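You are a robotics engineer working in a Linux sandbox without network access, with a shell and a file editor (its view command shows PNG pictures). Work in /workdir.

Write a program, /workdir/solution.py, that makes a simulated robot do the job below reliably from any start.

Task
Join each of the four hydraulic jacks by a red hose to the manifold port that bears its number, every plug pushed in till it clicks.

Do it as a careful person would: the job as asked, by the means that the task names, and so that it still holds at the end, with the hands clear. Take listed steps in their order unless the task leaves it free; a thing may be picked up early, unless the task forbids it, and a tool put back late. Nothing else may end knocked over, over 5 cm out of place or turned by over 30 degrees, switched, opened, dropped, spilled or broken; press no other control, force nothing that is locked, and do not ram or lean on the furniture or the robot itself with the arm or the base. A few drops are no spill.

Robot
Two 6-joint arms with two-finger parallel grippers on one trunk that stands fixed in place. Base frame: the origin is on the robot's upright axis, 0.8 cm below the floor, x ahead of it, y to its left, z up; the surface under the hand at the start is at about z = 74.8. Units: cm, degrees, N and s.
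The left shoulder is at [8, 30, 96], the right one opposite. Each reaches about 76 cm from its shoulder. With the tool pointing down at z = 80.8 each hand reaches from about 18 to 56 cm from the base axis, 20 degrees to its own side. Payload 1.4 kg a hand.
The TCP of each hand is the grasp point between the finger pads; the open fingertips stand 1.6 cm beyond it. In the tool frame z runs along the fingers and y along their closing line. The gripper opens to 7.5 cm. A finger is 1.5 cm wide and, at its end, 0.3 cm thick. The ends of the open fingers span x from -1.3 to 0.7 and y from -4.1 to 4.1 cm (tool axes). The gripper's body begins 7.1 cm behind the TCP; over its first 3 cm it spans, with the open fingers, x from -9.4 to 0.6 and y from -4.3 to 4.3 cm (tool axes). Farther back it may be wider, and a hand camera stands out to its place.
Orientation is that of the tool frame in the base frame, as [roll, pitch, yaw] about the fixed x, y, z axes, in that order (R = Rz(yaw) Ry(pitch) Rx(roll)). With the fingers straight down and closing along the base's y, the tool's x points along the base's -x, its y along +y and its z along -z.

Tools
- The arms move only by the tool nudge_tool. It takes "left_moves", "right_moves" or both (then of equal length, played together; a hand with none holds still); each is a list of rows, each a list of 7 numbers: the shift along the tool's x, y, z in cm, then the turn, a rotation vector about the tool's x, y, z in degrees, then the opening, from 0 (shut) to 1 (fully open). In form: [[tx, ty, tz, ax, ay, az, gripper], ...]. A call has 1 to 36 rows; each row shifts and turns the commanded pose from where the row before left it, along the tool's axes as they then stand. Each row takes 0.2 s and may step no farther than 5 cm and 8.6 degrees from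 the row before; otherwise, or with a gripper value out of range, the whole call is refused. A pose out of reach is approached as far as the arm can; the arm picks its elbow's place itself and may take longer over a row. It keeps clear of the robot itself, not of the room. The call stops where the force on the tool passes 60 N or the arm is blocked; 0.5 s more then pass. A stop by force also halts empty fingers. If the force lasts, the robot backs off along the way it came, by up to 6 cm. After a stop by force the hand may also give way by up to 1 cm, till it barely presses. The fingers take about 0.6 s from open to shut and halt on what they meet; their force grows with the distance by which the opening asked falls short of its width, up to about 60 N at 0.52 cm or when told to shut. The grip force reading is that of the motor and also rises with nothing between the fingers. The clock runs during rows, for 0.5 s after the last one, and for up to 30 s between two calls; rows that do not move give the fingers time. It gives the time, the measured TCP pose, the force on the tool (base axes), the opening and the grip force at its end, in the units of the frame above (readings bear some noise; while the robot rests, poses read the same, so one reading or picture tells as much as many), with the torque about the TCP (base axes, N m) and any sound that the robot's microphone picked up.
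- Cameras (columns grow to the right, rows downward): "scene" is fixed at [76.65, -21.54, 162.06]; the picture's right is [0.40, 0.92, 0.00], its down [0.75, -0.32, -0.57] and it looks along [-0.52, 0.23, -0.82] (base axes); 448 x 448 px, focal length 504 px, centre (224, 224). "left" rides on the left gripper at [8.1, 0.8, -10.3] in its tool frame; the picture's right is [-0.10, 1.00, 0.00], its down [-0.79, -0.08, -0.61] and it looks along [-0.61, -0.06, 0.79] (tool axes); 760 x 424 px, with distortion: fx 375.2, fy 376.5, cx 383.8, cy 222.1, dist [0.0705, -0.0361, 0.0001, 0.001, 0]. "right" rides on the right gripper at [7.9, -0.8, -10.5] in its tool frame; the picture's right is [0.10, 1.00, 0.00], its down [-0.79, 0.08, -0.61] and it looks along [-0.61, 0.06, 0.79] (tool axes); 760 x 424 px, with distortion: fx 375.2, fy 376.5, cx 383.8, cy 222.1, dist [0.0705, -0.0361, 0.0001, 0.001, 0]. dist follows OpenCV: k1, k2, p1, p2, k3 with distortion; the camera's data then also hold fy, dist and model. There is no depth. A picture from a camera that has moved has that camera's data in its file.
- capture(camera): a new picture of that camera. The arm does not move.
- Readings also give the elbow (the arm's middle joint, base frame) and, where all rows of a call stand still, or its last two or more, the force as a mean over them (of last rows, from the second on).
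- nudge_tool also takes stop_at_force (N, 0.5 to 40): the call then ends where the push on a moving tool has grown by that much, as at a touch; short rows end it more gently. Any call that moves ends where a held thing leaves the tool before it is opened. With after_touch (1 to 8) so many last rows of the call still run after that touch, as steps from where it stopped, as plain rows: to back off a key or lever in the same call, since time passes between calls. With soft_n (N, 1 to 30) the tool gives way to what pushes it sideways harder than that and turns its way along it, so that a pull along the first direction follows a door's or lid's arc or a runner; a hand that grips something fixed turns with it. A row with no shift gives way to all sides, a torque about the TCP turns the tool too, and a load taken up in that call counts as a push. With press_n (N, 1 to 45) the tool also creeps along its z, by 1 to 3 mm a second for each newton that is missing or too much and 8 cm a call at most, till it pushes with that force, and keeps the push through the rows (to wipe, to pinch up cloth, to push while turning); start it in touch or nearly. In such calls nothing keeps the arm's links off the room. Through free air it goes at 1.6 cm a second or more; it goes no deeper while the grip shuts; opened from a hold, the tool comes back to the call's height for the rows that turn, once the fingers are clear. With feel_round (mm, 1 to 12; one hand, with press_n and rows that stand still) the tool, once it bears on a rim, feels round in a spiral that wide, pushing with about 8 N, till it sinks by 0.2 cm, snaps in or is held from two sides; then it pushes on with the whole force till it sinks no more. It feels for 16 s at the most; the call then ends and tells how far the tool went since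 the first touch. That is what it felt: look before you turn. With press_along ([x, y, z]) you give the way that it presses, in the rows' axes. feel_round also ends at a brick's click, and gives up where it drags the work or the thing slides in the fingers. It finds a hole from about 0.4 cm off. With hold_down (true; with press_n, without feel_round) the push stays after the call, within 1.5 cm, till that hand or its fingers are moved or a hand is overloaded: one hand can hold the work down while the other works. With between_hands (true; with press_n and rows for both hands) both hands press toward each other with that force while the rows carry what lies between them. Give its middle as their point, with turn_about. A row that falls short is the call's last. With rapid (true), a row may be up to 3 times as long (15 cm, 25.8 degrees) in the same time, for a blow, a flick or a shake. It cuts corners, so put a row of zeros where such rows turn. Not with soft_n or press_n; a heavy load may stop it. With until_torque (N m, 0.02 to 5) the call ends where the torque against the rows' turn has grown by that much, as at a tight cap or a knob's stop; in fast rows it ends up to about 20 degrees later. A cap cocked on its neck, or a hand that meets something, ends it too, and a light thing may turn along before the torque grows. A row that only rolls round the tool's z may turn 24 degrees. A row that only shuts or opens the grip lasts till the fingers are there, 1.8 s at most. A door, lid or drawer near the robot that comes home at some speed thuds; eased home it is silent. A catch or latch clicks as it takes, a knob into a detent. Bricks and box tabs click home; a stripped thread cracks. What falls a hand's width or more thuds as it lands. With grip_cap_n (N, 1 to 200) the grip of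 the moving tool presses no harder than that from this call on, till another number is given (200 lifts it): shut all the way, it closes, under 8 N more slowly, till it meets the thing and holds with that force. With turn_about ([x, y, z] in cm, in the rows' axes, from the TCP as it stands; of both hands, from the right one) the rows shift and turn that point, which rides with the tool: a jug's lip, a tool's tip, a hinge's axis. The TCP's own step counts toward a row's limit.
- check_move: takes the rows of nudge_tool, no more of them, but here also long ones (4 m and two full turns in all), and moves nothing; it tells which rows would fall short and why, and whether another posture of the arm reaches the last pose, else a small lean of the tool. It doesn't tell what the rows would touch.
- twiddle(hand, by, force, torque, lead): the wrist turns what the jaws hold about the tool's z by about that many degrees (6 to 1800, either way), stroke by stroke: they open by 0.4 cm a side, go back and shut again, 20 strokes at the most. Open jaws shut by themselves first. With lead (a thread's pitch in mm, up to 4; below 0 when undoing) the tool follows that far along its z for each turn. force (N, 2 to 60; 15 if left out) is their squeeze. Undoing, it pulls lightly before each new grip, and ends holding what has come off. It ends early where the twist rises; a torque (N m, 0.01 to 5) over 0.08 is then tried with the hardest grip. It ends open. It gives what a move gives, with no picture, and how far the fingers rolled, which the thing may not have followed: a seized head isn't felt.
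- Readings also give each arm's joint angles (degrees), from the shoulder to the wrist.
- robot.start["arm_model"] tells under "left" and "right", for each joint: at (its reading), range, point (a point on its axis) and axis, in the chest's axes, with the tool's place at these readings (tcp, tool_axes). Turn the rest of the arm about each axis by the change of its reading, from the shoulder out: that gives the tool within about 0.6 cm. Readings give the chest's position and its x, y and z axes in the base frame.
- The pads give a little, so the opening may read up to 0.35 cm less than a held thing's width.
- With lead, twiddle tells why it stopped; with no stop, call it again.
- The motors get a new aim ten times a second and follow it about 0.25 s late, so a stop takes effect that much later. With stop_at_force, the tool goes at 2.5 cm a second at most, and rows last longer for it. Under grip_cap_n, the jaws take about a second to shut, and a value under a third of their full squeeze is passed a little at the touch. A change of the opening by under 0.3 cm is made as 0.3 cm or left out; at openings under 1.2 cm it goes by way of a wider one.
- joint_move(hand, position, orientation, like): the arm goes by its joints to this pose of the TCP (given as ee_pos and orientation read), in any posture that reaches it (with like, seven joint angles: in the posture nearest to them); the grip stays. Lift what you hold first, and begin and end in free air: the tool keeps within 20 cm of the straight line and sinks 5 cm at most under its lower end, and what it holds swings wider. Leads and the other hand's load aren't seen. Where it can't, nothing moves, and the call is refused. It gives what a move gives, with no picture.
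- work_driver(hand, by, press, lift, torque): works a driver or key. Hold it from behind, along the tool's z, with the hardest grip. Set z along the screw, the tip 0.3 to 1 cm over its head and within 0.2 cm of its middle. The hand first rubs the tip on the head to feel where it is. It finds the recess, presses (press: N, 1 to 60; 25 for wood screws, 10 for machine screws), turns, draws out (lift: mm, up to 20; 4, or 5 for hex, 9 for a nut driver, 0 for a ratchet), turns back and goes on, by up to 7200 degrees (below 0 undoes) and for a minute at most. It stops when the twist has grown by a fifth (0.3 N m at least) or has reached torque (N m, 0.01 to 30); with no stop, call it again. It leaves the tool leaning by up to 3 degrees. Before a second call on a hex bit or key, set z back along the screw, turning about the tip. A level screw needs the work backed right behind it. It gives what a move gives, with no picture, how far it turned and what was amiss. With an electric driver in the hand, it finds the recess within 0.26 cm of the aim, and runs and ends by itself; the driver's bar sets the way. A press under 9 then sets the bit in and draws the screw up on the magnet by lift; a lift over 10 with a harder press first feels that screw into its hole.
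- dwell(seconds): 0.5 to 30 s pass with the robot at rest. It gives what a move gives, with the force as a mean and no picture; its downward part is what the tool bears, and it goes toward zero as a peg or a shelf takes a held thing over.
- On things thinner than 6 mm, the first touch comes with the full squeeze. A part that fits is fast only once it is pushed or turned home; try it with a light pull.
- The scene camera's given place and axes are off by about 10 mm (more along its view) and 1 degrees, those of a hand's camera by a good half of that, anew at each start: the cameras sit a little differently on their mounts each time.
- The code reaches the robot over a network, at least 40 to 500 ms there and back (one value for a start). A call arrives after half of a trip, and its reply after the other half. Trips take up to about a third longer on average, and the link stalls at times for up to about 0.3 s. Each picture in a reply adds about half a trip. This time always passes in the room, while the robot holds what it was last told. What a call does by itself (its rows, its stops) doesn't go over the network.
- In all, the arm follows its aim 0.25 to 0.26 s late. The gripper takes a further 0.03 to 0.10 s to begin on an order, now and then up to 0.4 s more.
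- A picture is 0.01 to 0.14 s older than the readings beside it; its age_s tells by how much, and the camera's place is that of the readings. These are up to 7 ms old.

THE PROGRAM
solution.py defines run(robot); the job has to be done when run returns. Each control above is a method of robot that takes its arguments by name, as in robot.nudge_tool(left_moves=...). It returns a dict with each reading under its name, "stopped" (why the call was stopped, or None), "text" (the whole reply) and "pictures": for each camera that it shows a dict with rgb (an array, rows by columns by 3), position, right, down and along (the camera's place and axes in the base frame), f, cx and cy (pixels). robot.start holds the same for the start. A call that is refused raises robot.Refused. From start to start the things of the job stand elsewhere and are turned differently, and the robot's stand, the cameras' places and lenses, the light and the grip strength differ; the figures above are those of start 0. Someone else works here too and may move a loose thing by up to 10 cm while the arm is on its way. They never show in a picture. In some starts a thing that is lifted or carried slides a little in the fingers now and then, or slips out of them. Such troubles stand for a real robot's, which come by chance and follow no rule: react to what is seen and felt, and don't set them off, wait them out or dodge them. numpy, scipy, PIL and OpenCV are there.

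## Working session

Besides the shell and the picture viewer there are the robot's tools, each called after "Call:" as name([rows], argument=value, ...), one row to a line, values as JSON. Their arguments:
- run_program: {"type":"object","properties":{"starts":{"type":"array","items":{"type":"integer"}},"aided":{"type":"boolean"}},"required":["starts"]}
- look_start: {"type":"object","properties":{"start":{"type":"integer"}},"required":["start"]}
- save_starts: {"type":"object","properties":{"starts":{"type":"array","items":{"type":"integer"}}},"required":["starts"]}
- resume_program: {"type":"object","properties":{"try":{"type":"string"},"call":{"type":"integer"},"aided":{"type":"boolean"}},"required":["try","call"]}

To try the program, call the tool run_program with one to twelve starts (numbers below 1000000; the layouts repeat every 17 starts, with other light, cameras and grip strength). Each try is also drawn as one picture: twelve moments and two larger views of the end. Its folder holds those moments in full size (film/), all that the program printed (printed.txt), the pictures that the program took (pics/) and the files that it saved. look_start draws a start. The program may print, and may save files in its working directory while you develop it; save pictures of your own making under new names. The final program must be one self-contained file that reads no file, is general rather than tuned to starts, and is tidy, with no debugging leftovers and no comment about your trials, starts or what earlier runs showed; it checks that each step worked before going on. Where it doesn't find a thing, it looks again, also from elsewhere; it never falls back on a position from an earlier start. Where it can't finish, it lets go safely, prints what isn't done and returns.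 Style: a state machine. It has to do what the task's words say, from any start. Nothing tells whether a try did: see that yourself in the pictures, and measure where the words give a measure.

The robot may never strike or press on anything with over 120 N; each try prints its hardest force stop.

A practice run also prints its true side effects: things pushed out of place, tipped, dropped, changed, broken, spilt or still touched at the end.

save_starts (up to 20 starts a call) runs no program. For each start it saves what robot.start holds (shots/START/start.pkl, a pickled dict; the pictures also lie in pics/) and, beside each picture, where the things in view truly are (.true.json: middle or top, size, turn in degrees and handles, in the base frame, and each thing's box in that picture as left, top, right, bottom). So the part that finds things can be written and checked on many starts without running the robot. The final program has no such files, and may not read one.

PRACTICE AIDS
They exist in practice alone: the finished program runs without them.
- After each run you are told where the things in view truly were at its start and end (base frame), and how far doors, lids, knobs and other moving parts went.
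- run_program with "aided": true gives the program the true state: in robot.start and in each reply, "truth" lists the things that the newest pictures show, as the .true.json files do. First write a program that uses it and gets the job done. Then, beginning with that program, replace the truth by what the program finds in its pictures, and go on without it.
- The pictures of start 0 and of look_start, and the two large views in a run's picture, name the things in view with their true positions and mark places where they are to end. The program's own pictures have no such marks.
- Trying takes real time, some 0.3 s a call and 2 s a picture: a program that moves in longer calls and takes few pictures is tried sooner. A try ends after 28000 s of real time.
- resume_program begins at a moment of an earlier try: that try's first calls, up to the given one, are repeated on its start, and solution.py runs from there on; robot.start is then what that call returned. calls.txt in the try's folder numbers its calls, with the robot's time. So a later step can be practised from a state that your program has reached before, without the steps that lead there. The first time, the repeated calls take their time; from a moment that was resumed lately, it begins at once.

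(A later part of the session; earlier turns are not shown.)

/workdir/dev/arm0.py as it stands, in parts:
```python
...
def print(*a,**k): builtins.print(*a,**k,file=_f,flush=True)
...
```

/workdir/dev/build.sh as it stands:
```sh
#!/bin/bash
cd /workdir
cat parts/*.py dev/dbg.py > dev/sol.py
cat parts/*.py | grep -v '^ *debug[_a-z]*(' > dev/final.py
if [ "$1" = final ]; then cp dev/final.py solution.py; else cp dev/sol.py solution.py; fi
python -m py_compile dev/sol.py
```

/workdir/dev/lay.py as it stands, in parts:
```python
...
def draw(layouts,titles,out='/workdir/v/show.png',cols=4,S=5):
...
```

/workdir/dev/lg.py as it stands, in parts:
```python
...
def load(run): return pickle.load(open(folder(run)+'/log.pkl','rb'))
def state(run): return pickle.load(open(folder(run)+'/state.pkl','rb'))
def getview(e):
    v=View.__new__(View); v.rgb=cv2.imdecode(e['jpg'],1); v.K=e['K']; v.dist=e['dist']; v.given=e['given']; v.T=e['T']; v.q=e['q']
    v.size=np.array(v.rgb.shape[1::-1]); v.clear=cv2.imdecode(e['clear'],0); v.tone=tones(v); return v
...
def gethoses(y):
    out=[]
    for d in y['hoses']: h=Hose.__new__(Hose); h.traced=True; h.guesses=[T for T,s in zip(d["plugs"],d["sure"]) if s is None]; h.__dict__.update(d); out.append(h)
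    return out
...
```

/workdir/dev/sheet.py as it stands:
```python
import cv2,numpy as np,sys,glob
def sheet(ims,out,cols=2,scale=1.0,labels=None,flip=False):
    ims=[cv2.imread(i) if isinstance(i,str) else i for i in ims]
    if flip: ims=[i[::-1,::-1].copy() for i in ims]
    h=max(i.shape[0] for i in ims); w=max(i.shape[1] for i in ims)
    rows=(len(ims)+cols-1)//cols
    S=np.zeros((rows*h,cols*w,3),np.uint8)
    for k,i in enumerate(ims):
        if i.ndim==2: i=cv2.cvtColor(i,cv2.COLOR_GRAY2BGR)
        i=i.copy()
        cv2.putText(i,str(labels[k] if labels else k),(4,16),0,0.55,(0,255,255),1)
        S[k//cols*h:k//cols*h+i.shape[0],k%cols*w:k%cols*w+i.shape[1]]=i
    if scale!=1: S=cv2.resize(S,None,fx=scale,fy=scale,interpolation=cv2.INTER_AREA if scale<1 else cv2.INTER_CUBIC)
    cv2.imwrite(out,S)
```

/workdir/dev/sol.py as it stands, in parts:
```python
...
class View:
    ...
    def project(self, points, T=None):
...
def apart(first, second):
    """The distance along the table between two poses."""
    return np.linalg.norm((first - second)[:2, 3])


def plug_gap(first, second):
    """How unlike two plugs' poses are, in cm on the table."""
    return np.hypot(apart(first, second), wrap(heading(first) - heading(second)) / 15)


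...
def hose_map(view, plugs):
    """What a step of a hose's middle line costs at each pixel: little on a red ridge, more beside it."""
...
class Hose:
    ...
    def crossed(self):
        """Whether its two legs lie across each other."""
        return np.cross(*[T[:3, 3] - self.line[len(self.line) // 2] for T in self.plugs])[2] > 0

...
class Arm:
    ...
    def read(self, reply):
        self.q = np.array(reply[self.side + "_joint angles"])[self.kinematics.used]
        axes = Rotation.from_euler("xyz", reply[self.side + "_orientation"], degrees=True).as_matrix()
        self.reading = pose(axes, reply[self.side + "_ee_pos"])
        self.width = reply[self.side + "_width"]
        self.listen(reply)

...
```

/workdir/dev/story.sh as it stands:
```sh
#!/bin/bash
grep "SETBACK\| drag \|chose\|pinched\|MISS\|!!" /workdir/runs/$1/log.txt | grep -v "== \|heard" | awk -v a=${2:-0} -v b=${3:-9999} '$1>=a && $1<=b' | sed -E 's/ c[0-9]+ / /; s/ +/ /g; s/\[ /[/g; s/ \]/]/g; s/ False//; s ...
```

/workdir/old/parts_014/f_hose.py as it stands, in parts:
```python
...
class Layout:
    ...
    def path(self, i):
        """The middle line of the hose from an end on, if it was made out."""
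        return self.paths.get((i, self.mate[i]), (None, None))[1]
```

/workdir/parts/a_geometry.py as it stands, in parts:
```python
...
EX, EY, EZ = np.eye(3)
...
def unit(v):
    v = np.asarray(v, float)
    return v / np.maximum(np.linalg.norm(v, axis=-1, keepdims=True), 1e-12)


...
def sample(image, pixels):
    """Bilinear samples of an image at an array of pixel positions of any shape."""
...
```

View /workdir/v/show.png

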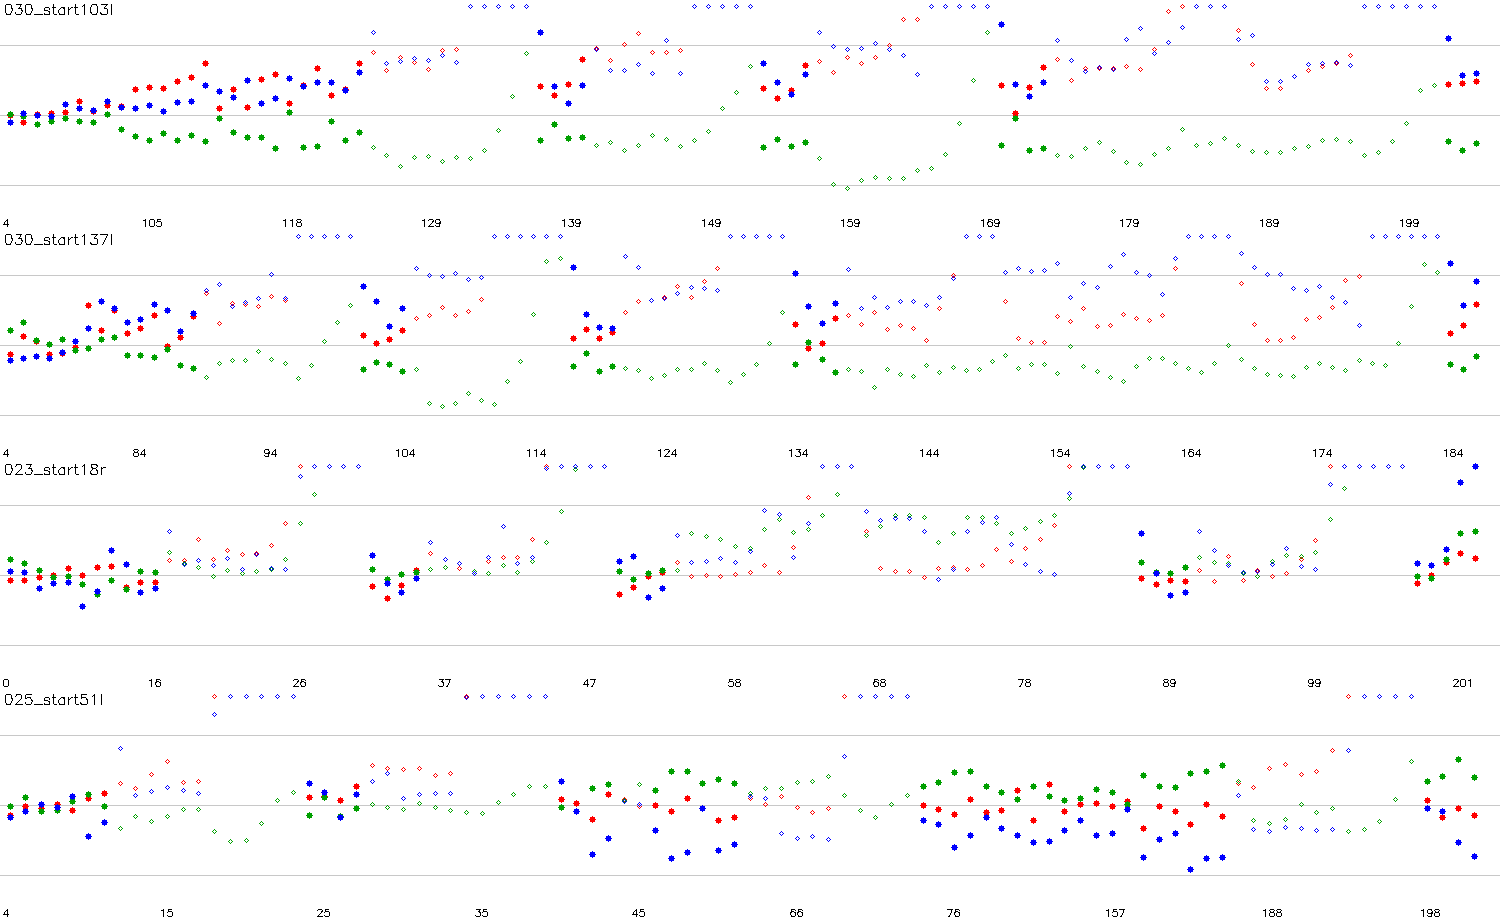

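```bash
cd /workdir && cat > solution.py <<'EOF'
import numpy as np
from scipy.spatial.transform import Rotation
def run(robot):
    r=robot.start
    def show(r): print(r['left_ee_pos'],r['left_orientation'],'F',r['left_ft_force'],r['left_joint angles'])
    r=robot.nudge_tool(left_moves=[[0]*7]*2); show(r)
    R=Rotation.from_euler('xyz',r['left_orientation'],degrees=True).as_matrix()
    for d in ([0.15,-0.2,0.33],[0.15,-0.2,0.33],[-3,0,0],[0,0,6]):
        r=robot.nudge_tool(left_moves=[[*(np.array(d)@R/2),0,0,0,0]]*2+[[0]*7]); show(r)
    print(r['text'][:900])
    print(robot.check_move(left_moves=[[*(np.array([60,0,0])@R),0,0,0,0]])['text'][:700])
EOF
```

```text
(no output)
```

Call:
resume_program(try="029_start103", call=730)

```text
start 103: the program ran to its end; ended at 1166 s after 6 calls; force stops 0; side effects: hj hose a is still touched; picture: runs/031_start103/film.png
truly, at the start (base frame, cm): red hydraulic hose middle [25.4, 26.1, 77.0]; hose plug middle [36.9, 27.3, 76.1], turned -59.0 degrees; hose plug middle [35.9, 30.9, 75.8], turned -76.0 degrees; red hydraulic hose middle [34.1, 19.7, 75.9]; hose plug middle [45.6, 15.9, 75.8], turned -94.0 degrees; hose plug middle [43.2, 18.6, 76.2], turned -117.0 degrees; red hydraulic hose middle [37.3, -1.0, 75.4]; hose plug middle [46.5, 6.2, 75.8], turned -69.0 degrees; hose plug middle [49.3, 0.8, 75.8], turned -67.0 degrees; red hydraulic hose middle [35.8, -25.5, 75.4]; hose plug middle [44.5, -17.3, 75.8], turned -61.0 degrees; hose plug middle [47.4, -22.6, 75.8], turned -61.0 degrees; top plate middle [40.6, 41.6, 76.0], turned -83.0 degrees; filter candle middle [35.4, 53.7, 82.0], turned -83.0 degrees; gear wheel middle [24.6, 45.2, 75.6], turned -63.0 degrees; candle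 holder middle [32.3, 56.2, 76.1], turned -83.0 degrees
truly, at the end (base frame, cm): red hydraulic hose middle [38.7, 10.3, 77.3]; hose plug middle [48.9, 16.1, 75.8], turned 103.0 degrees; hose plug middle [50.8, 9.4, 79.7], turned 97.0 degrees; red hydraulic hose middle [37.9, 16.1, 80.9]; hose plug middle [46.2, 4.7, 85.0], turned -83.0 degrees; hose plug middle [48.7, 27.4, 79.7], turned -82.0 degrees; red hydraulic hose middle [41.9, -10.1, 77.9]; hose plug middle [52.5, -4.3, 79.6], turned -83.0 degrees; hose plug middle [53.5, -13.3, 79.7], turned -83.0 degrees; red hydraulic hose middle [43.3, -12.3, 78.6]; hose plug middle [51.9, 0.3, 79.7], turned -82.0 degrees; hose plug middle [54.6, -22.2, 79.7], turned -85.0 degrees; top plate middle [40.6, 41.6, 76.0], turned -83.0 degrees
[47.94, 4.38, 79.62] [-179.9, 32.6, -171.4] F [0.0, 0.1, -0.4] [35.7, 43.5, 0.0, 89.7, 22.1, 112.0, 39.3]
[47.98, 4.34, 79.84] [-180.0, 32.4, -171.5] F [-0.6, 1.6, 0.2] [35.7, 43.5, 0.0, 89.1, 22.9, 112.0, 39.3]
[48.04, 4.27, 80.14] [179.8, 32.3, -171.6] F [-0.7, 1.3, 0.0] [35.7, 43.5, 0.0, 88.2, 24.0, 112.0, 39.4]
[45.2, 4.04, 80.19] [-179.8, 32.1, -171.7] F [1.1, -0.4, -0.6] [38.0, 39.3, 0.0, 95.5, 21.5, 112.5, 41.5]
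[45.09, 4.18, 85.98] [-179.8, 32.1, -171.6] F [0.6, 0.4, -1.4] [37.9, 33.4, 0.0, 91.0, 32.1, 112.4, 41.5]
clock: 1165.5
left_ee_pos: [45.09, 4.18, 85.98]
left_orientation: [-179.8, 32.1, -171.6]
left_ft_force: [0.6, 0.4, -1.4]
left_torque: [-0.01, -0.03, -0.11]
left_width: 1.84
left_grip_force: 51.9
left_joint angles: [37.9, 33.4, 0.0, 91.0, 32.1, 112.4, 41.5]
left_elbow: [19.0, 19.8, 118.01]
right_ee_pos: [24.26, -35.72, 100.24]
right_orientation: [179.1, 5.9, -176.8]
right_ft_force: [-0.2, 0.9, -1.2]
right_torque: [0.0, 0.03, -0.02]
right_width: 0.0
right_grip_force: 38.7
right_joint angles: [-15.5, -13.2, 0.0, 110.4, 77.5, 87.3, -18.7]
right_elbow: [2.09, -28.91, 121.72]
left joints allow a turn about the tool's z of: [160.0, -70.0]
chest position: [-0.01, 0.01, 96.01]
chest axes: [[1.0, 0.0, 0.0], [0.0, 1.0, 0.0], [0.0, 0.0, 1.0]]
stops so far: 3
left hand would fall short: row 1 (row 1: the arm can't take that pose from this posture; short by 45.6 cm and 0.0 degrees; no clear posture reaches the last pose from here)
```

```bash
cd /workdir && bash dev/build.sh && sed -n 700,760p runs/029_start103/calls.txt | awk '{printf "%s:%s%s ",$1,$2,substr($4,1,1)}'; tail -1 runs/029_start103/calls.txt; ls runs/029_start103/pics | sort -n | tail -1
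```

```text
700:1117.1c 701:1119.4n 702:1119.8c 703:1124.6n 704:1126.6n 705:1127.0c 706:1128.8n 707:1129.2c 708:1131.5n 709:1132.8n 710:1134.7n 711:1136.8n 712:1137.1c 713:1140.4n 714:1140.8c 715:1143.0n 716:1143.4c 717:1145.0n 718:1145.4c 719:1147.3n 720:1147.6c 721:1149.3n 722:1149.7c 723:1151.3n 724:1151.8c 725:1153.4n 726:1153.8c 727:1155.6n 728:1156.0c 729:1157.7n 730:1158.0c 731:1160.1n 732:1163.0n 733:1164.9n 734:1166.6n 735:1167.9n 736:1169.8n 737:1171.9n 738:1174.7n 739:1175.0c 740:1177.3n 741:1177.7c 742:1184.2n 743:1186.1n 744:1186.5c 745:1188.4n 746:1188.8c 747:1190.8n 748:1192.2n 749:1194.4n 750:1196.7n 751:1198.6n 752:1200.7n 753:1203.3n 754:1203.6c 755:1206.1n 756:1206.5c 757:1210.4n 758:1212.5n 759:1212.9c 760:1215.2n 1736 2674.9 s nudge_tool
1800_left.png
```

```bash
cd /workdir && python dev/top.py 029_start102 -30 15 56 263 285 325 367 399 435 449 492 542 584 629 669 697 805 834 872 900 939 981
```

```text
(no output)
```

View /workdir/v/show.png

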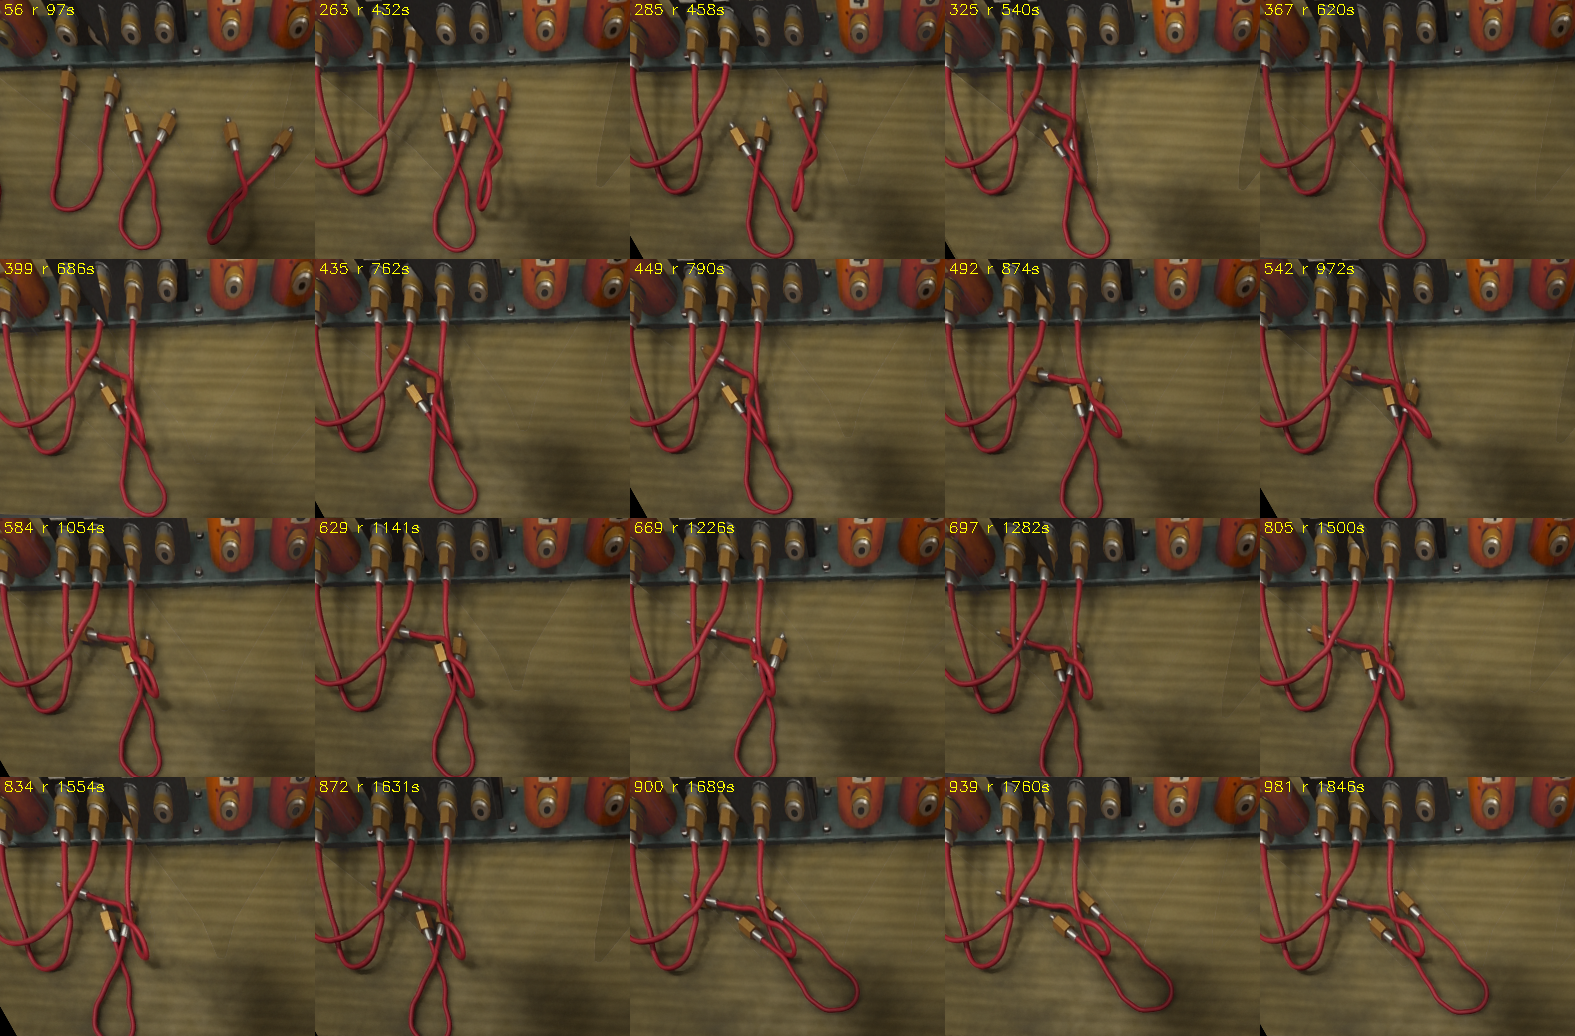

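```bash
cd /workdir && for r in 030_start102 030_start119 030_start136 025_start34 025_start51 025_start68 028_start85; do echo "== $r"; bash dev/story.sh $r | grep "chose\|SB" | grep -v "for [0-3] " | sed -E 's/chose \[([-0-9.]+) ([-0-9.]+) [-0-9.]+\]/(\1,\2)/; s/\(0, 30, 0\) //; s/([0-9])\.[0-9]+/\1/g; s/SB the |SB a /!/' | awk '{$2=""; printf "%s; ",$0}' | cut -c1-900; echo; done; python dev/lay.py 030_start102:4,5,6,7,8,9,10,11 030_start119:4,5,6,7,8,9,10,11 030_start136:4,5,6,7,8,9,10,11
```

```text
== 030_start102
361  (-12,-24) -31 for 4 0 [-5. -9]; 398  (-9,-1) 13 for 6 41 [-11. -14]; 434  !plug stays hemmed in; 439  (-11,2) 31 for 6 1 [-8. -13]; 476  (-4,-9) 22 for 6 41 [-11. -20]; 518  (-8,-15) 18 for 5 0 [-8. -9]; 553  (-18,-13) 53 for 7 0; 612  (-5,-32) -60 for 4 0; 706  (-7,-8) 21 for 6 7; 789  (-9,-23) -49 for 5 64; 843  !plug was not held well; 896  (-8,-24) -41 for 5 64; 926  !plug stays hemmed in; 932  (-8,-23) -34 for 5 65; 970  !plug stays hemmed in; 975  (-8,-24) -40 for 5 (-12, 30, 0) 63; 997  !plug is no longer where it was; 1003  (-8,-24) -40 for 5 (0, 36, 0) 63; 1038  !fingers did not get down to the plug; 1092  (-8,-24) -38 for 5 (12, 30, 0) 63; 1144  !plug was not held well; 1148  (-9.,-23) -41 for 5 65; 1171  !plug slipped out of the fingers; 1176  (-7,-26) -44 for 5 (-24, 30, 0) 59; 1204  !plug stays hemmed in; 1210  (-13,-30) -69 for 5 0; 

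== 030_start119
330  (-12,-24) -31 for 4 0 [-11. -9]; 365  (-13,-6) 28 for 7 0; 416  (-9,-1) 17 for 6 39 [-5. -13]; 444  !plug stays hemmed in; 449  (-8,-10) 66 for 4 0 [-5. -18]; 484  (-11,0) 19 for 6 (0, 36, 0) 7 [-11. -11]; 516  (-13,-17) -49 for 5 0 [-11. -3]; 549  (-11,-3.) 0 for 5 0; 600  (-2,-17) 26 for 4 (0, 30, 1) 0; 630  !plug does not stay where it is laid; 635  (-2,-19) 21 for 4 (0, 36, 0) 0; 663  !plug was not held well; 668  (-2,-18) 22 for 4 (0, 36, 0) 0; 696  !plug was not held well; 700  (-2,-18) 21 for 4 (-12, 36, 0) 0; 725  !plug stays hemmed in; 730  (-2,-18) 21 for 4 2; 782  (-2,-12) -4 for 6 0; 

== 030_start136
310  (-9,-1) 20 for 6 0 [-5. -13]; 352  (-6,-18) -44 for 5 0 [-11. -5]; 386  (-11,-5) -3 for 5 0; 432  (-11,-16) 15 for 7 0; 496  (-2,-26) -18 for 4 137; 524  !plug stays hemmed in; 529  (-2,-18) 18 for 4 (0, 30, 1) 0; 563  (-11,-8) 80 for 4 5; 641  (-2,-16) -19 for 6 (12, 30, 0) 0; 

== 025_start34
239  (-9,-1) 20 for 6 (0, 30) 1 [-5. -12]; 274  (-6,-18) -46 for 5 (0, 30) 1 [-11. -4]; 306  (-10,-4) 2 for 5 (0, 30) 0; 356  (-12,-24) -31 for 4 (0, 30) 0; 378  !plug slipped out of the fingers; 382  (-10,-17) -35 for 7 (0, 30) 42; 438  (-10,-17) -35 for 7 (0, 30) 42; 469  (-2,-15) -19 for 6 (0, 30) 0; 514  (-13,-21) -49 for 7 (0, 30) 7; 610  !fingers did not get down to the plug; 647  !fingers did not get down to the plug; 652  (-6,-18) 44 for 4 (0, 30) 61; 743  (-3,-22) 30 for 4 (0, 30) 132; 768  (-2,-19) 20 for 4 (0, 36) 114; 793  (-2,-19) 21 for 4 (0, 36) 117; 820  (-2,-18) 20 for 4 (0, 30) 130; 847  (-2,-17) 29 for 4 (-12, 30) 132; 884  (-3,-16) 37 for 4 (-24, 36) 68; 919  !plug was not held well; 923  (-8,-11) 56 for 4 (0, 30) 56; 

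== 025_start51
208  !plug was not held well; 213  (-12,-23) -32 for 4 (0, 30) 0 [-5. -9]; 249  (-9,-1) 13 for 6 (0, 30) 40 [-11. -14]; 282  (-10,-0) 10 for 6 (24, 36) 7 [-11. -15]; 319  (-11,-15) 1 for 7 (0, 30) 0 [-11. -27.]; 462  (-12,-32) -40 for 4 (0, 30) 0 [-11. -18]; 527  (-11,-26) -7 for 7 (0, 30) 0; 608  (-4,-15) 21 for 4 (0, 30) 0; 693  (-4,-5) 25 for 6 (0, 36) 7; 776  (-2,-10) 12 for 5 (0, 36) 0; 

== 025_start68
194  (-9,-1) 20 for 6 (0, 30) 0 [-5. -13]; 289  (-12,-24) -32 for 4 (0, 30) 0 [-11. -8]; 327  (-5,-13) 0 for 7 (0, 30) 0; 400  (-14,-20) -42 for 5 (-12, 8) 9 [-11. -5]; 570  (-10,-1) 34 for 6 (0, 30) 2 [-11. -14]; 604  (-3,-14) 24 for 4 (-12, 30) 0; 658  (-10,-13) -5 for 6 (0, 30) 0; 710  (-10,-5) 48 for 5 (0, 30) 65; 747  (-13,-3) 71 for 5 (0, 30) 0; 

== 028_start85
272  (-9,-1) 19 for 6 3 [-5. -12]; 305  (-7,-18) -49 for 5 7 [-11. -4]; 336  (-11,-21) -45 for 7 0; 356  !plug slipped out of the fingers; 360  (-11,-21) -45 for 7 0; 424  (-11,-6) 50 for 5 0; 472  (-6,-15) 42 for 4 0; 508  (-2,-13) -9 for 6 0; 
```

View /workdir/v/show.png

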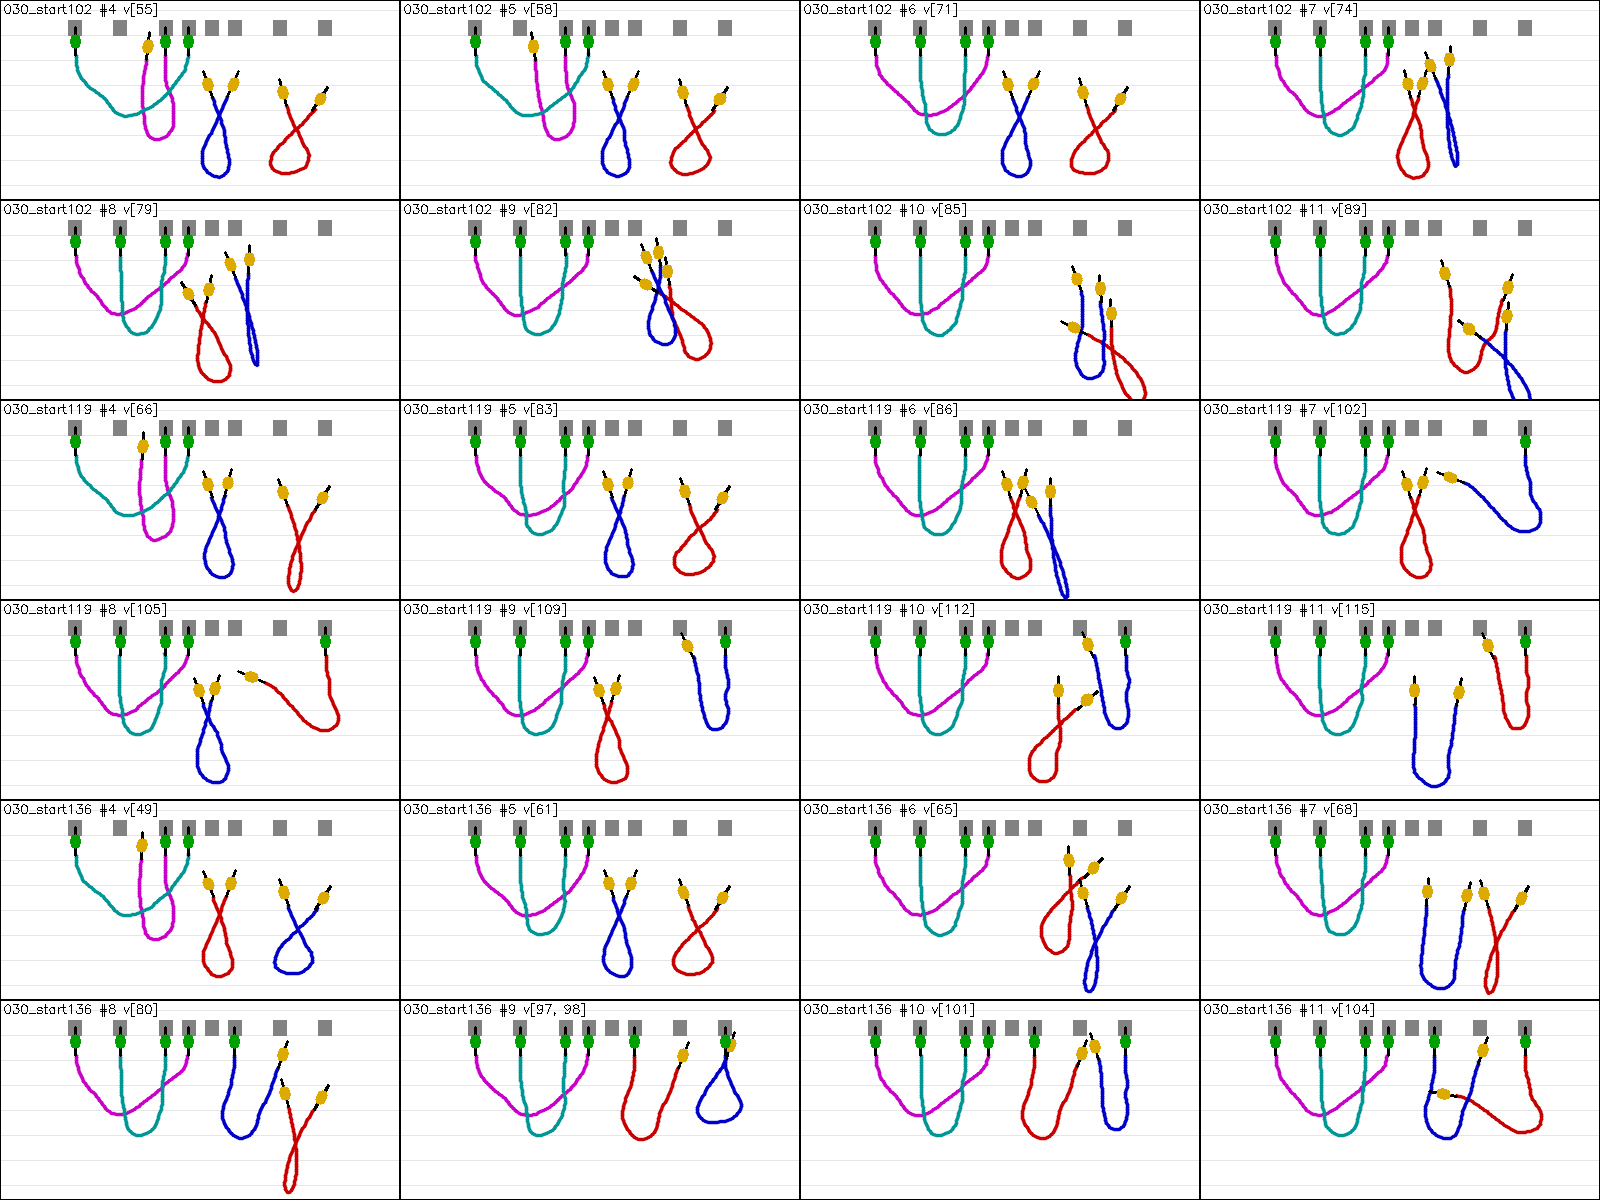

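```bash
cd /workdir && cat > dev/t_cross.py <<'EOF'
import sys; sys.path.insert(0,'/workdir/dev')
from lg import *
cases=[]
for f in sorted(glob.glob('/workdir/runs/0[23][0-9]_*/state.pkl')):
    name=f.split('/')[-2]
    try: Y=pickle.load(open(f,'rb'))['layouts']; H=[gethoses(y) for y in Y]
    except Exception as e: continue
    L=None; log=open(f[:-9]+'log.txt').read().split('\n')
    for k,(y,hs) in enumerate(zip(Y,H)):
        for h in hs:
            if h.sockets==[None,None] and h.traced and h.crossed():
                L=L or pickle.load(open(f[:-9]+'log.pkl','rb'))
                # what was done next
                a=next(i for i,l in enumerate(log) if ' v%d == choose'%y['views'][-1] in l) if any(' v%d == choose'%y['views'][-1] in l for l in log) else None
                end=res=None
                if a is not None and k+1<len(Y):
                    b=next((i for i in range(a,len(log)) if '== survey' in log[i]),len(log)); seg=log[a:b]
                    ch=[l for l in seg if ' chose ' in l]
                    if ch and any('== lay' in l for l in seg):
                        p=np.array(re.search(r'chose \[(.*?)\]',ch[-1]).group(1).split(),float)
                        d=[np.linalg.norm(T[:3,3]-p) for T in h.plugs]
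                        if min(d)<0.1:
                            end=int(np.argmin(d)); mate=h.plugs[1-end]
                            res=min(apart(mate,T) for g in H[k+1] for T in g.plugs)
                cases.append(dict(name=name,k=k,hose=h.__dict__,views=[L[i] for i in y['views']],end=end,res=res))
pickle.dump(cases,open('/workdir/dev/cross.pkl','wb'))
print(len(cases))
for i,c in enumerate(cases):
    if c['end'] is not None: print(i,c['name'],c['k'],'y %.0f'%(sum(c['hose']['plugs'])[1,3]/2),'took',c['end'],'mate moved %.1f'%c['res'])
EOF
python dev/t_cross.py
```

```text
175
3 021_start0 3 y -9 took 1 mate moved 4.0
25 021_start0 14 y 1 took 0 mate moved 6.0
27 021_start0 15 y -5 took 1 mate moved 4.3
36 021_start10 7 y 9 took 0 mate moved 3.9
44 021_start13 6 y -18 took 1 mate moved 11.2
75 023_start17 5 y -5 took 1 mate moved 8.2
83 025_start34 3 y -4 took 1 mate moved 8.6
84 025_start34 4 y -16 took 0 mate moved 5.2
85 025_start40 0 y -14 took 0 mate moved 6.8
95 025_start51 3 y -20 took 0 mate moved 9.1
98 025_start51 5 y -2 took 1 mate moved 6.2
99 025_start51 6 y -18 took 1 mate moved 7.0
104 025_start51 9 y -30 took 0 mate moved 0.3
112 025_start68 2 y -4 took 1 mate moved 8.1
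114 025_start68 4 y -21 took 0 mate moved 5.2
117 025_start68 6 y -17 took 0 mate moved 8.5
121 025_start68 10 y -4 took 1 mate moved 1.9
127 028_start85 5 y -4 took 1 mate moved 8.2
128 028_start85 6 y -16 took 0 mate moved 2.1
141 030_start102 6 y -20 took 0 mate moved 9.3
144 030_start102 8 y 0 took 1 mate moved 7.4
146 030_start102 9 y -10 took 1 mate moved 6.5
147 030_start103 6 y 21 took 1 mate moved 3.3
148 030_start103 7 y 13 took 0 mate moved 2.3
155 030_start119 5 y -21 took 0 mate moved 6.8
160 030_start119 9 y -1 took 1 mate moved 8.5
161 030_start119 10 y -15 took 0 mate moved 0.4
173 030_start136 5 y -4 took 1 mate moved 8.8
174 030_start136 6 y -16 took 0 mate moved 7.0
```

```bash
cd /workdir && cat > dev/t_cross2.py <<'EOF'
import sys; sys.path.insert(0,'/workdir/dev')
from lg import *
C=pickle.load(open('/workdir/dev/cross.pkl','rb'))
def crossing(line):
    n=len(line); d=cdist(line[:,:2],line[:,:2]); i,j=np.indices(d.shape); d[j-i<20]=9
    return np.unravel_index(d.argmin(),d.shape)
ims=[]
for n,c in enumerate(C):
    if c['end'] is None: continue
    line=c['hose']['line']; i,j=crossing(line)
    e=min(c['views'],key=lambda e:np.linalg.norm(e['T'][:3,3]-line[i])); v=getview(e)
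    S=22; xs=np.arange(4,-4,-1/S)
    G=np.stack(np.meshgrid(xs,xs,[0],indexing='ij'),-1)[:,:,0]+line[i]; p=np.float32(v.project(G))
    im=cv2.remap(v.rgb,p[...,0],p[...,1],cv2.INTER_CUBIC)[...,::-1].copy()
    for k in ((i-6,i+6) if c['end']==0 else (j-6,j+6)):
        k=np.clip(k,0,len(line)-1); cv2.circle(im,tuple(np.int32((4-(line[k]-line[i])[1::-1])*S)),3,(0,255,0),-1)
    # outcome
    Y=state(c['name'])['layouts']; nxt=[h for h in gethoses(Y[c['k']+1]) if h.sockets==[None,None]]; old=[h for h in gethoses(Y[c['k']]) if h.sockets==[None,None] and not np.array_equal(h.line,line)]
    g=max(nxt,key=lambda g:min([cdist(g.line,o.line).min(1).mean() for o in old],default=0))
    gap=g.gap(0,g.plugs[1])
    cv2.putText(im,'%d e%d %s gap %.0f'%(n,c['end'],'X' if g.crossed() else 'U',gap),(2,12),0,0.42,(255,255,255),1); ims.append(im)
while len(ims)%8: ims.append(ims[0]*0)
cv2.imwrite('/workdir/v/show.png',np.vstack([np.hstack(ims[i:i+8]) for i in range(0,len(ims),8)]))
EOF
python dev/t_cross2.py
```

```text
(no output)
```

View /workdir/v/show.png

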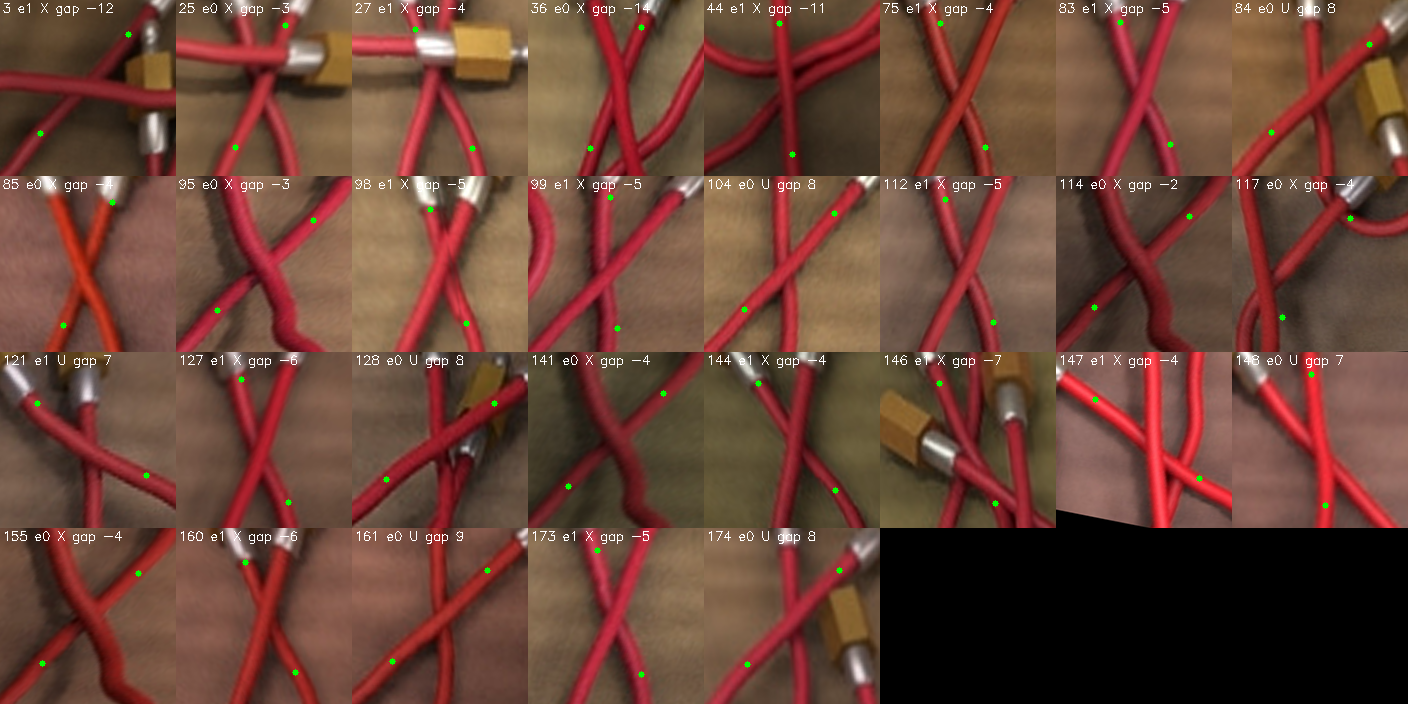

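```bash
cd /workdir && grep -n "def sample" -A12 parts/a_geometry.py && grep -n "def tones" -A14 parts/*.py | cut -d- -f3- && cat > dev/t_cross3.py <<'EOF'
import sys; sys.path.insert(0,'/workdir/dev')
from lg import *
C=pickle.load(open('/workdir/dev/cross.pkl','rb'))
U={84,104,121,128,148,161,174}; amb={25,27,44}
lab={n:(c['end'] if n in U else 1-c['end']) for n,c in enumerate(C) if c['end'] is not None and n not in amb}
for n,c in list(enumerate(C))[::-1]:
    if n not in lab:
        for m in list(lab):
            if int(C[m]['name'][9:])%17==int(c['name'][9:])%17 and all(plug_gap(a,b)<1.5 for a,b in zip(C[m]['hose']['plugs'],c['hose']['plugs'])): lab[n]=lab[m]; break
def crossing(line):
    d=cdist(line[:,:2],line[:,:2]); i,j=np.indices(d.shape); d[j-i<20]=9
    return np.unravel_index(d.argmin(),d.shape)
def feats(v,line):
    red=cv2.GaussianBlur(v.rgb.astype(np.float32),(0,0),0.6); out=[]
    ridge=red[...,0]-red[...,1]
    for k in crossing(line):
        s=k+np.arange(-5,5.01,0.2); P=np.stack([np.interp(s,np.arange(len(line)),c) for c in line.T],-1)
        side=unit(np.cross(P[-1]-P[0],EZ)); f=[]
        for w in (0.01,0.15,0.3):
            G=v.project(P[:,None]+np.linspace(-w,w,7)[:,None]*side); r=sample(ridge,G).max(1)
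            f+=[np.log(r[10:-10].min().clip(1)),np.log(r[10:-10].mean()),np.log(r[5:-5].mean()),np.log(np.sort(r[5:-5])[:12].mean().clip(1)),np.log(r[5:25].min().clip(1)+r[25:-5].min().clip(1)),-np.abs(np.diff(r[5:-5])).sum()/r.mean()/3]
        out.append(f)
    return np.subtract(*out)
F=[];N=[]
for n,c in enumerate(C):
    if n not in lab: continue
    line=c['hose']['line']; vs=[getview(e) for e in c['views']]
    v=max(vs,key=lambda v:np.mean(sample(v.rgb[...,0].astype(np.float32)-v.rgb[...,1],v.project(line)))/np.percentile(v.rgb[...,0].astype(np.float32)-v.rgb[...,1],99.5))
    F.append(feats(v,line)*(1-2*lab[n])); N.append(n)
F=np.array(F); print(len(F)); print((F>0).mean(0).reshape(3,-1)); print((F.mean(0)/F.std(0)).reshape(3,-1))
b=(F>0).mean(0).argmax(); print(b,[(n,round(f,2)) for n,f in zip(N,F[:,b]) if f<0.02]); print(np.percentile(F[:,b],[5,25,50,75]))
EOF
python dev/t_cross3.py
```

```text
129:def sample(image, pixels):
130-    """Bilinear samples of an image at an array of pixel positions of any shape."""
131-    flat = np.asarray(pixels, np.float32).reshape(-1, 2)
132-    count = len(flat)
133-    flat = np.concatenate([flat, np.zeros((-count % 1024, 2), np.float32)]).reshape(-1, 1024, 2)
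134-    values = cv2.remap(image, flat, None, cv2.INTER_LINEAR, borderMode=cv2.BORDER_REPLICATE)
135-    return values.reshape((-1,) + image.shape[2:])[:count].reshape(pixels.shape[:-1] + image.shape[2:])
136-
parts/d_plug.py:58:def tones(view):
    """A picture as brightness, red against green and green against blue, all as logarithms."""
    level = np.log(cv2.GaussianBlur(view.rgb.astype(np.float32), (0, 0), 0.6) + 14)
    return np.dstack([level.mean(2), 1.5 * (level[..., 0] - level[..., 1]), 1.5 * (level[..., 1] - level[..., 2])])


def plug_spots(eye):
    """Points on the side of a plug toward eye: a row each on its hose, its ferrule and its hexagon."""
    facing = np.degrees(np.arctan2(eye[2], eye[1]))
    return np.array([[x * EX + radius * around(facing + turn)
                      for x in np.linspace(first, last, 4) for turn in (-40, 40)]
                     for radius, first, last in ((HOSE_RADIUS, FERRULE_END - 0.15, FERRULE_END - 0.8),
                                                 (FERRULE_RADIUS, -HEX_END - 0.15, FERRULE_END + 0.3),
                                                 (HEX_FLAT, 0.15 - HEX_END, HEX_END - 0.15))])

112
[[0.97 0.99 0.97 0.98 0.97 0.98]
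 [0.97 0.99 0.99 0.99 0.99 0.98]
 [0.97 0.98 0.99 0.98 0.98 0.97]]
[[2.45 2.23 1.64 2.96 2.33 2.12]
 [2.5  2.77 1.93 3.06 2.52 2.22]
 [2.36 2.83 1.99 2.89 2.54 2.24]]
1 [(135, 0.02), (146, -0.09)]
[0.04 0.09 0.13 0.19]
```

```bash
cd /workdir && python dev/top.py 029_start102 -30 15 1025 1050 1115 1179 1232 1261 1297 1316 1338 1374 1413 1435 1489 1511 1561
```

```text
(no output)
```

View /workdir/v/show.png

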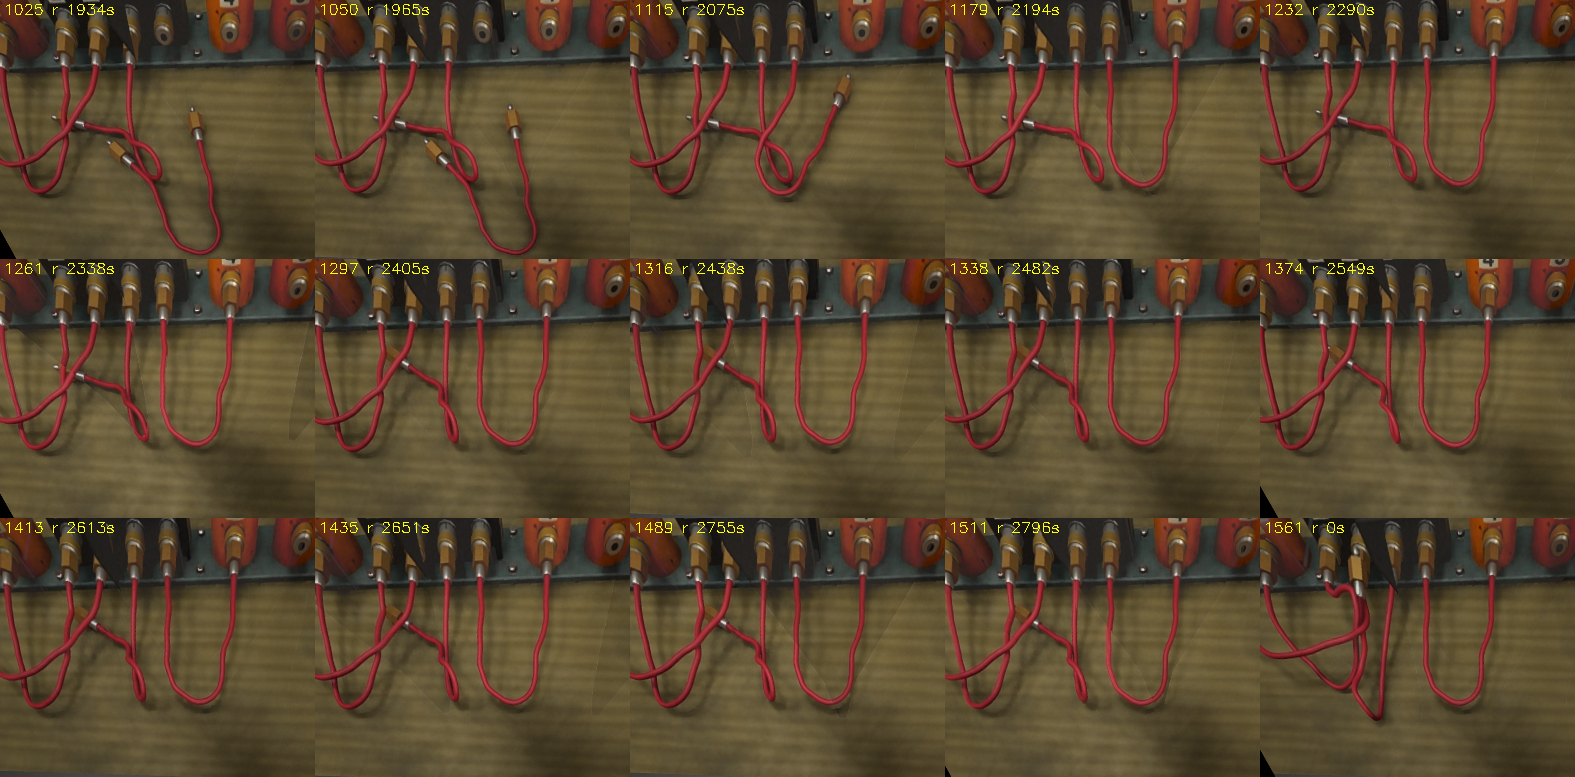

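```bash
cd /workdir && python - <<'EOF'
import re
s=open('dev/t_cross3.py').read()
a=s.index('def feats'); b=s.index('F=[];N=[]')
s=s[:a]+'''def feats(v,line):
    col=cv2.GaussianBlur(v.rgb.astype(np.float32),(0,0),0.6); p=v.project(line)
    hc=sample(hose_map(v,c['hose']['plugs']),p); rg=sample(col[...,0]-col[...,1],p); raw=sample(v.rgb,p).astype(float); t=sample(v.tone,p); out=[]
    for k in crossing(line):
        f=[]
        for w in (2,3,4):
            s=slice(max(0,k-w),k+w+1); f+=[-hc[s].mean(),np.log(rg[s].mean()),np.log(raw[s,0].mean()),np.log((raw[s,0]-raw[s,1]).mean()),t[s,0].mean(),np.log(raw[s,0].min())]
        out.append(f)
    return np.subtract(*out)
'''+s[b:]
open('dev/t_cross4.py','w').write(s)
EOF
python dev/t_cross4.py; cat > dev/t_touch.py <<'EOF'
import sys; sys.path.insert(0,'/workdir/dev')
from lay import *
out=[];tt=[];seen=[]; allg=[]
for f in sorted(glob.glob('/workdir/runs/0[23][0-9]_*/state.pkl')):
    name=f.split('/')[-2]
    if int(name[:3])<23: continue
    Y=pickle.load(open(f,'rb'))['layouts']
    for k,y in enumerate(Y):
        for h in gethoses(y):
            if h.sockets==[None,None] and h.traced:
                g=(cdist(h.line[:,:2],h.line[:,:2])+9*np.tri(len(h.line),k=20)).min(); allg.append((g,h.crossed()))
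                if (g<1.5)!=h.crossed() and not any(n==name and all(plug_gap(a,b)<1.5 for a,b in zip(p,h.plugs)) for n,p in seen):
                    seen.append((name,h.plugs)); out.append(y); tt.append('%s #%d y%.0f g%.1f %s'%(name,k,h.plugs[0][1,3],g,'X' if h.crossed() else ''))
print(np.histogram([g for g,c in allg if not c],[0,.4,.8,1.2,1.6,2,3,4,9])[0],np.histogram([g for g,c in allg if c],[0,.4,.8,1.2,1.6,2,3,4,9])[0]); print(len(out)); draw(out[:16],tt[:16])
EOF
python dev/t_touch.py
```

```text
112
[[0.99 0.99 0.99 0.99 0.94 0.98]
 [0.99 0.98 0.99 0.99 0.83 0.96]
 [0.99 0.92 0.98 0.95 0.71 0.96]]
[[3.05 2.63 2.85 2.74 1.41 2.01]
 [2.95 1.95 2.53 2.07 1.   1.96]
 [2.57 1.47 2.   1.57 0.69 1.89]]
0 [(146, -0.16)]
[0.15 0.25 0.29 0.37]
[  0   0   0   0   1   3  47 587] [111   0   0   0   0   0   0   0]
0Traceback (most recent call last):
  File "/workdir/dev/t_touch.py", line 14, in <module>
    print(np.histogram([g for g,c in allg if not c],[0,.4,.8,1.2,1.6,2,3,4,9])[0],np.histogram([g for g,c in allg if c],[0,.4,.8,1.2,1.6,2,3,4,9])[0]); print(len(out)); draw(out[:16],tt[:16])
                                                                                                                                                                         ~~~~^^^^^^^^^^^^^^^^^^
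  File "/workdir/dev/lay.py", line 20, in draw
    Image.fromarray(np.vstack([np.hstack(ims[i:i+cols]) for i in range(0,len(ims),cols)])).save(out)
                    ~~~~~~~~~^^^^^^^^^^^^^^^^^^^^^^^^^^^^^^^^^^^^^^^^^^^^^^^^^^^^^^^^^^^^
    return _nx.concatenate(arrs, 0, dtype=dtype, casting=casting)
           ~~~~~~~~~~~~~~~^^^^^^^^^^^^^^^^^^^^^^^^^^^^^^^^^^^^^^^
ValueError: need at least one array to concatenate
```

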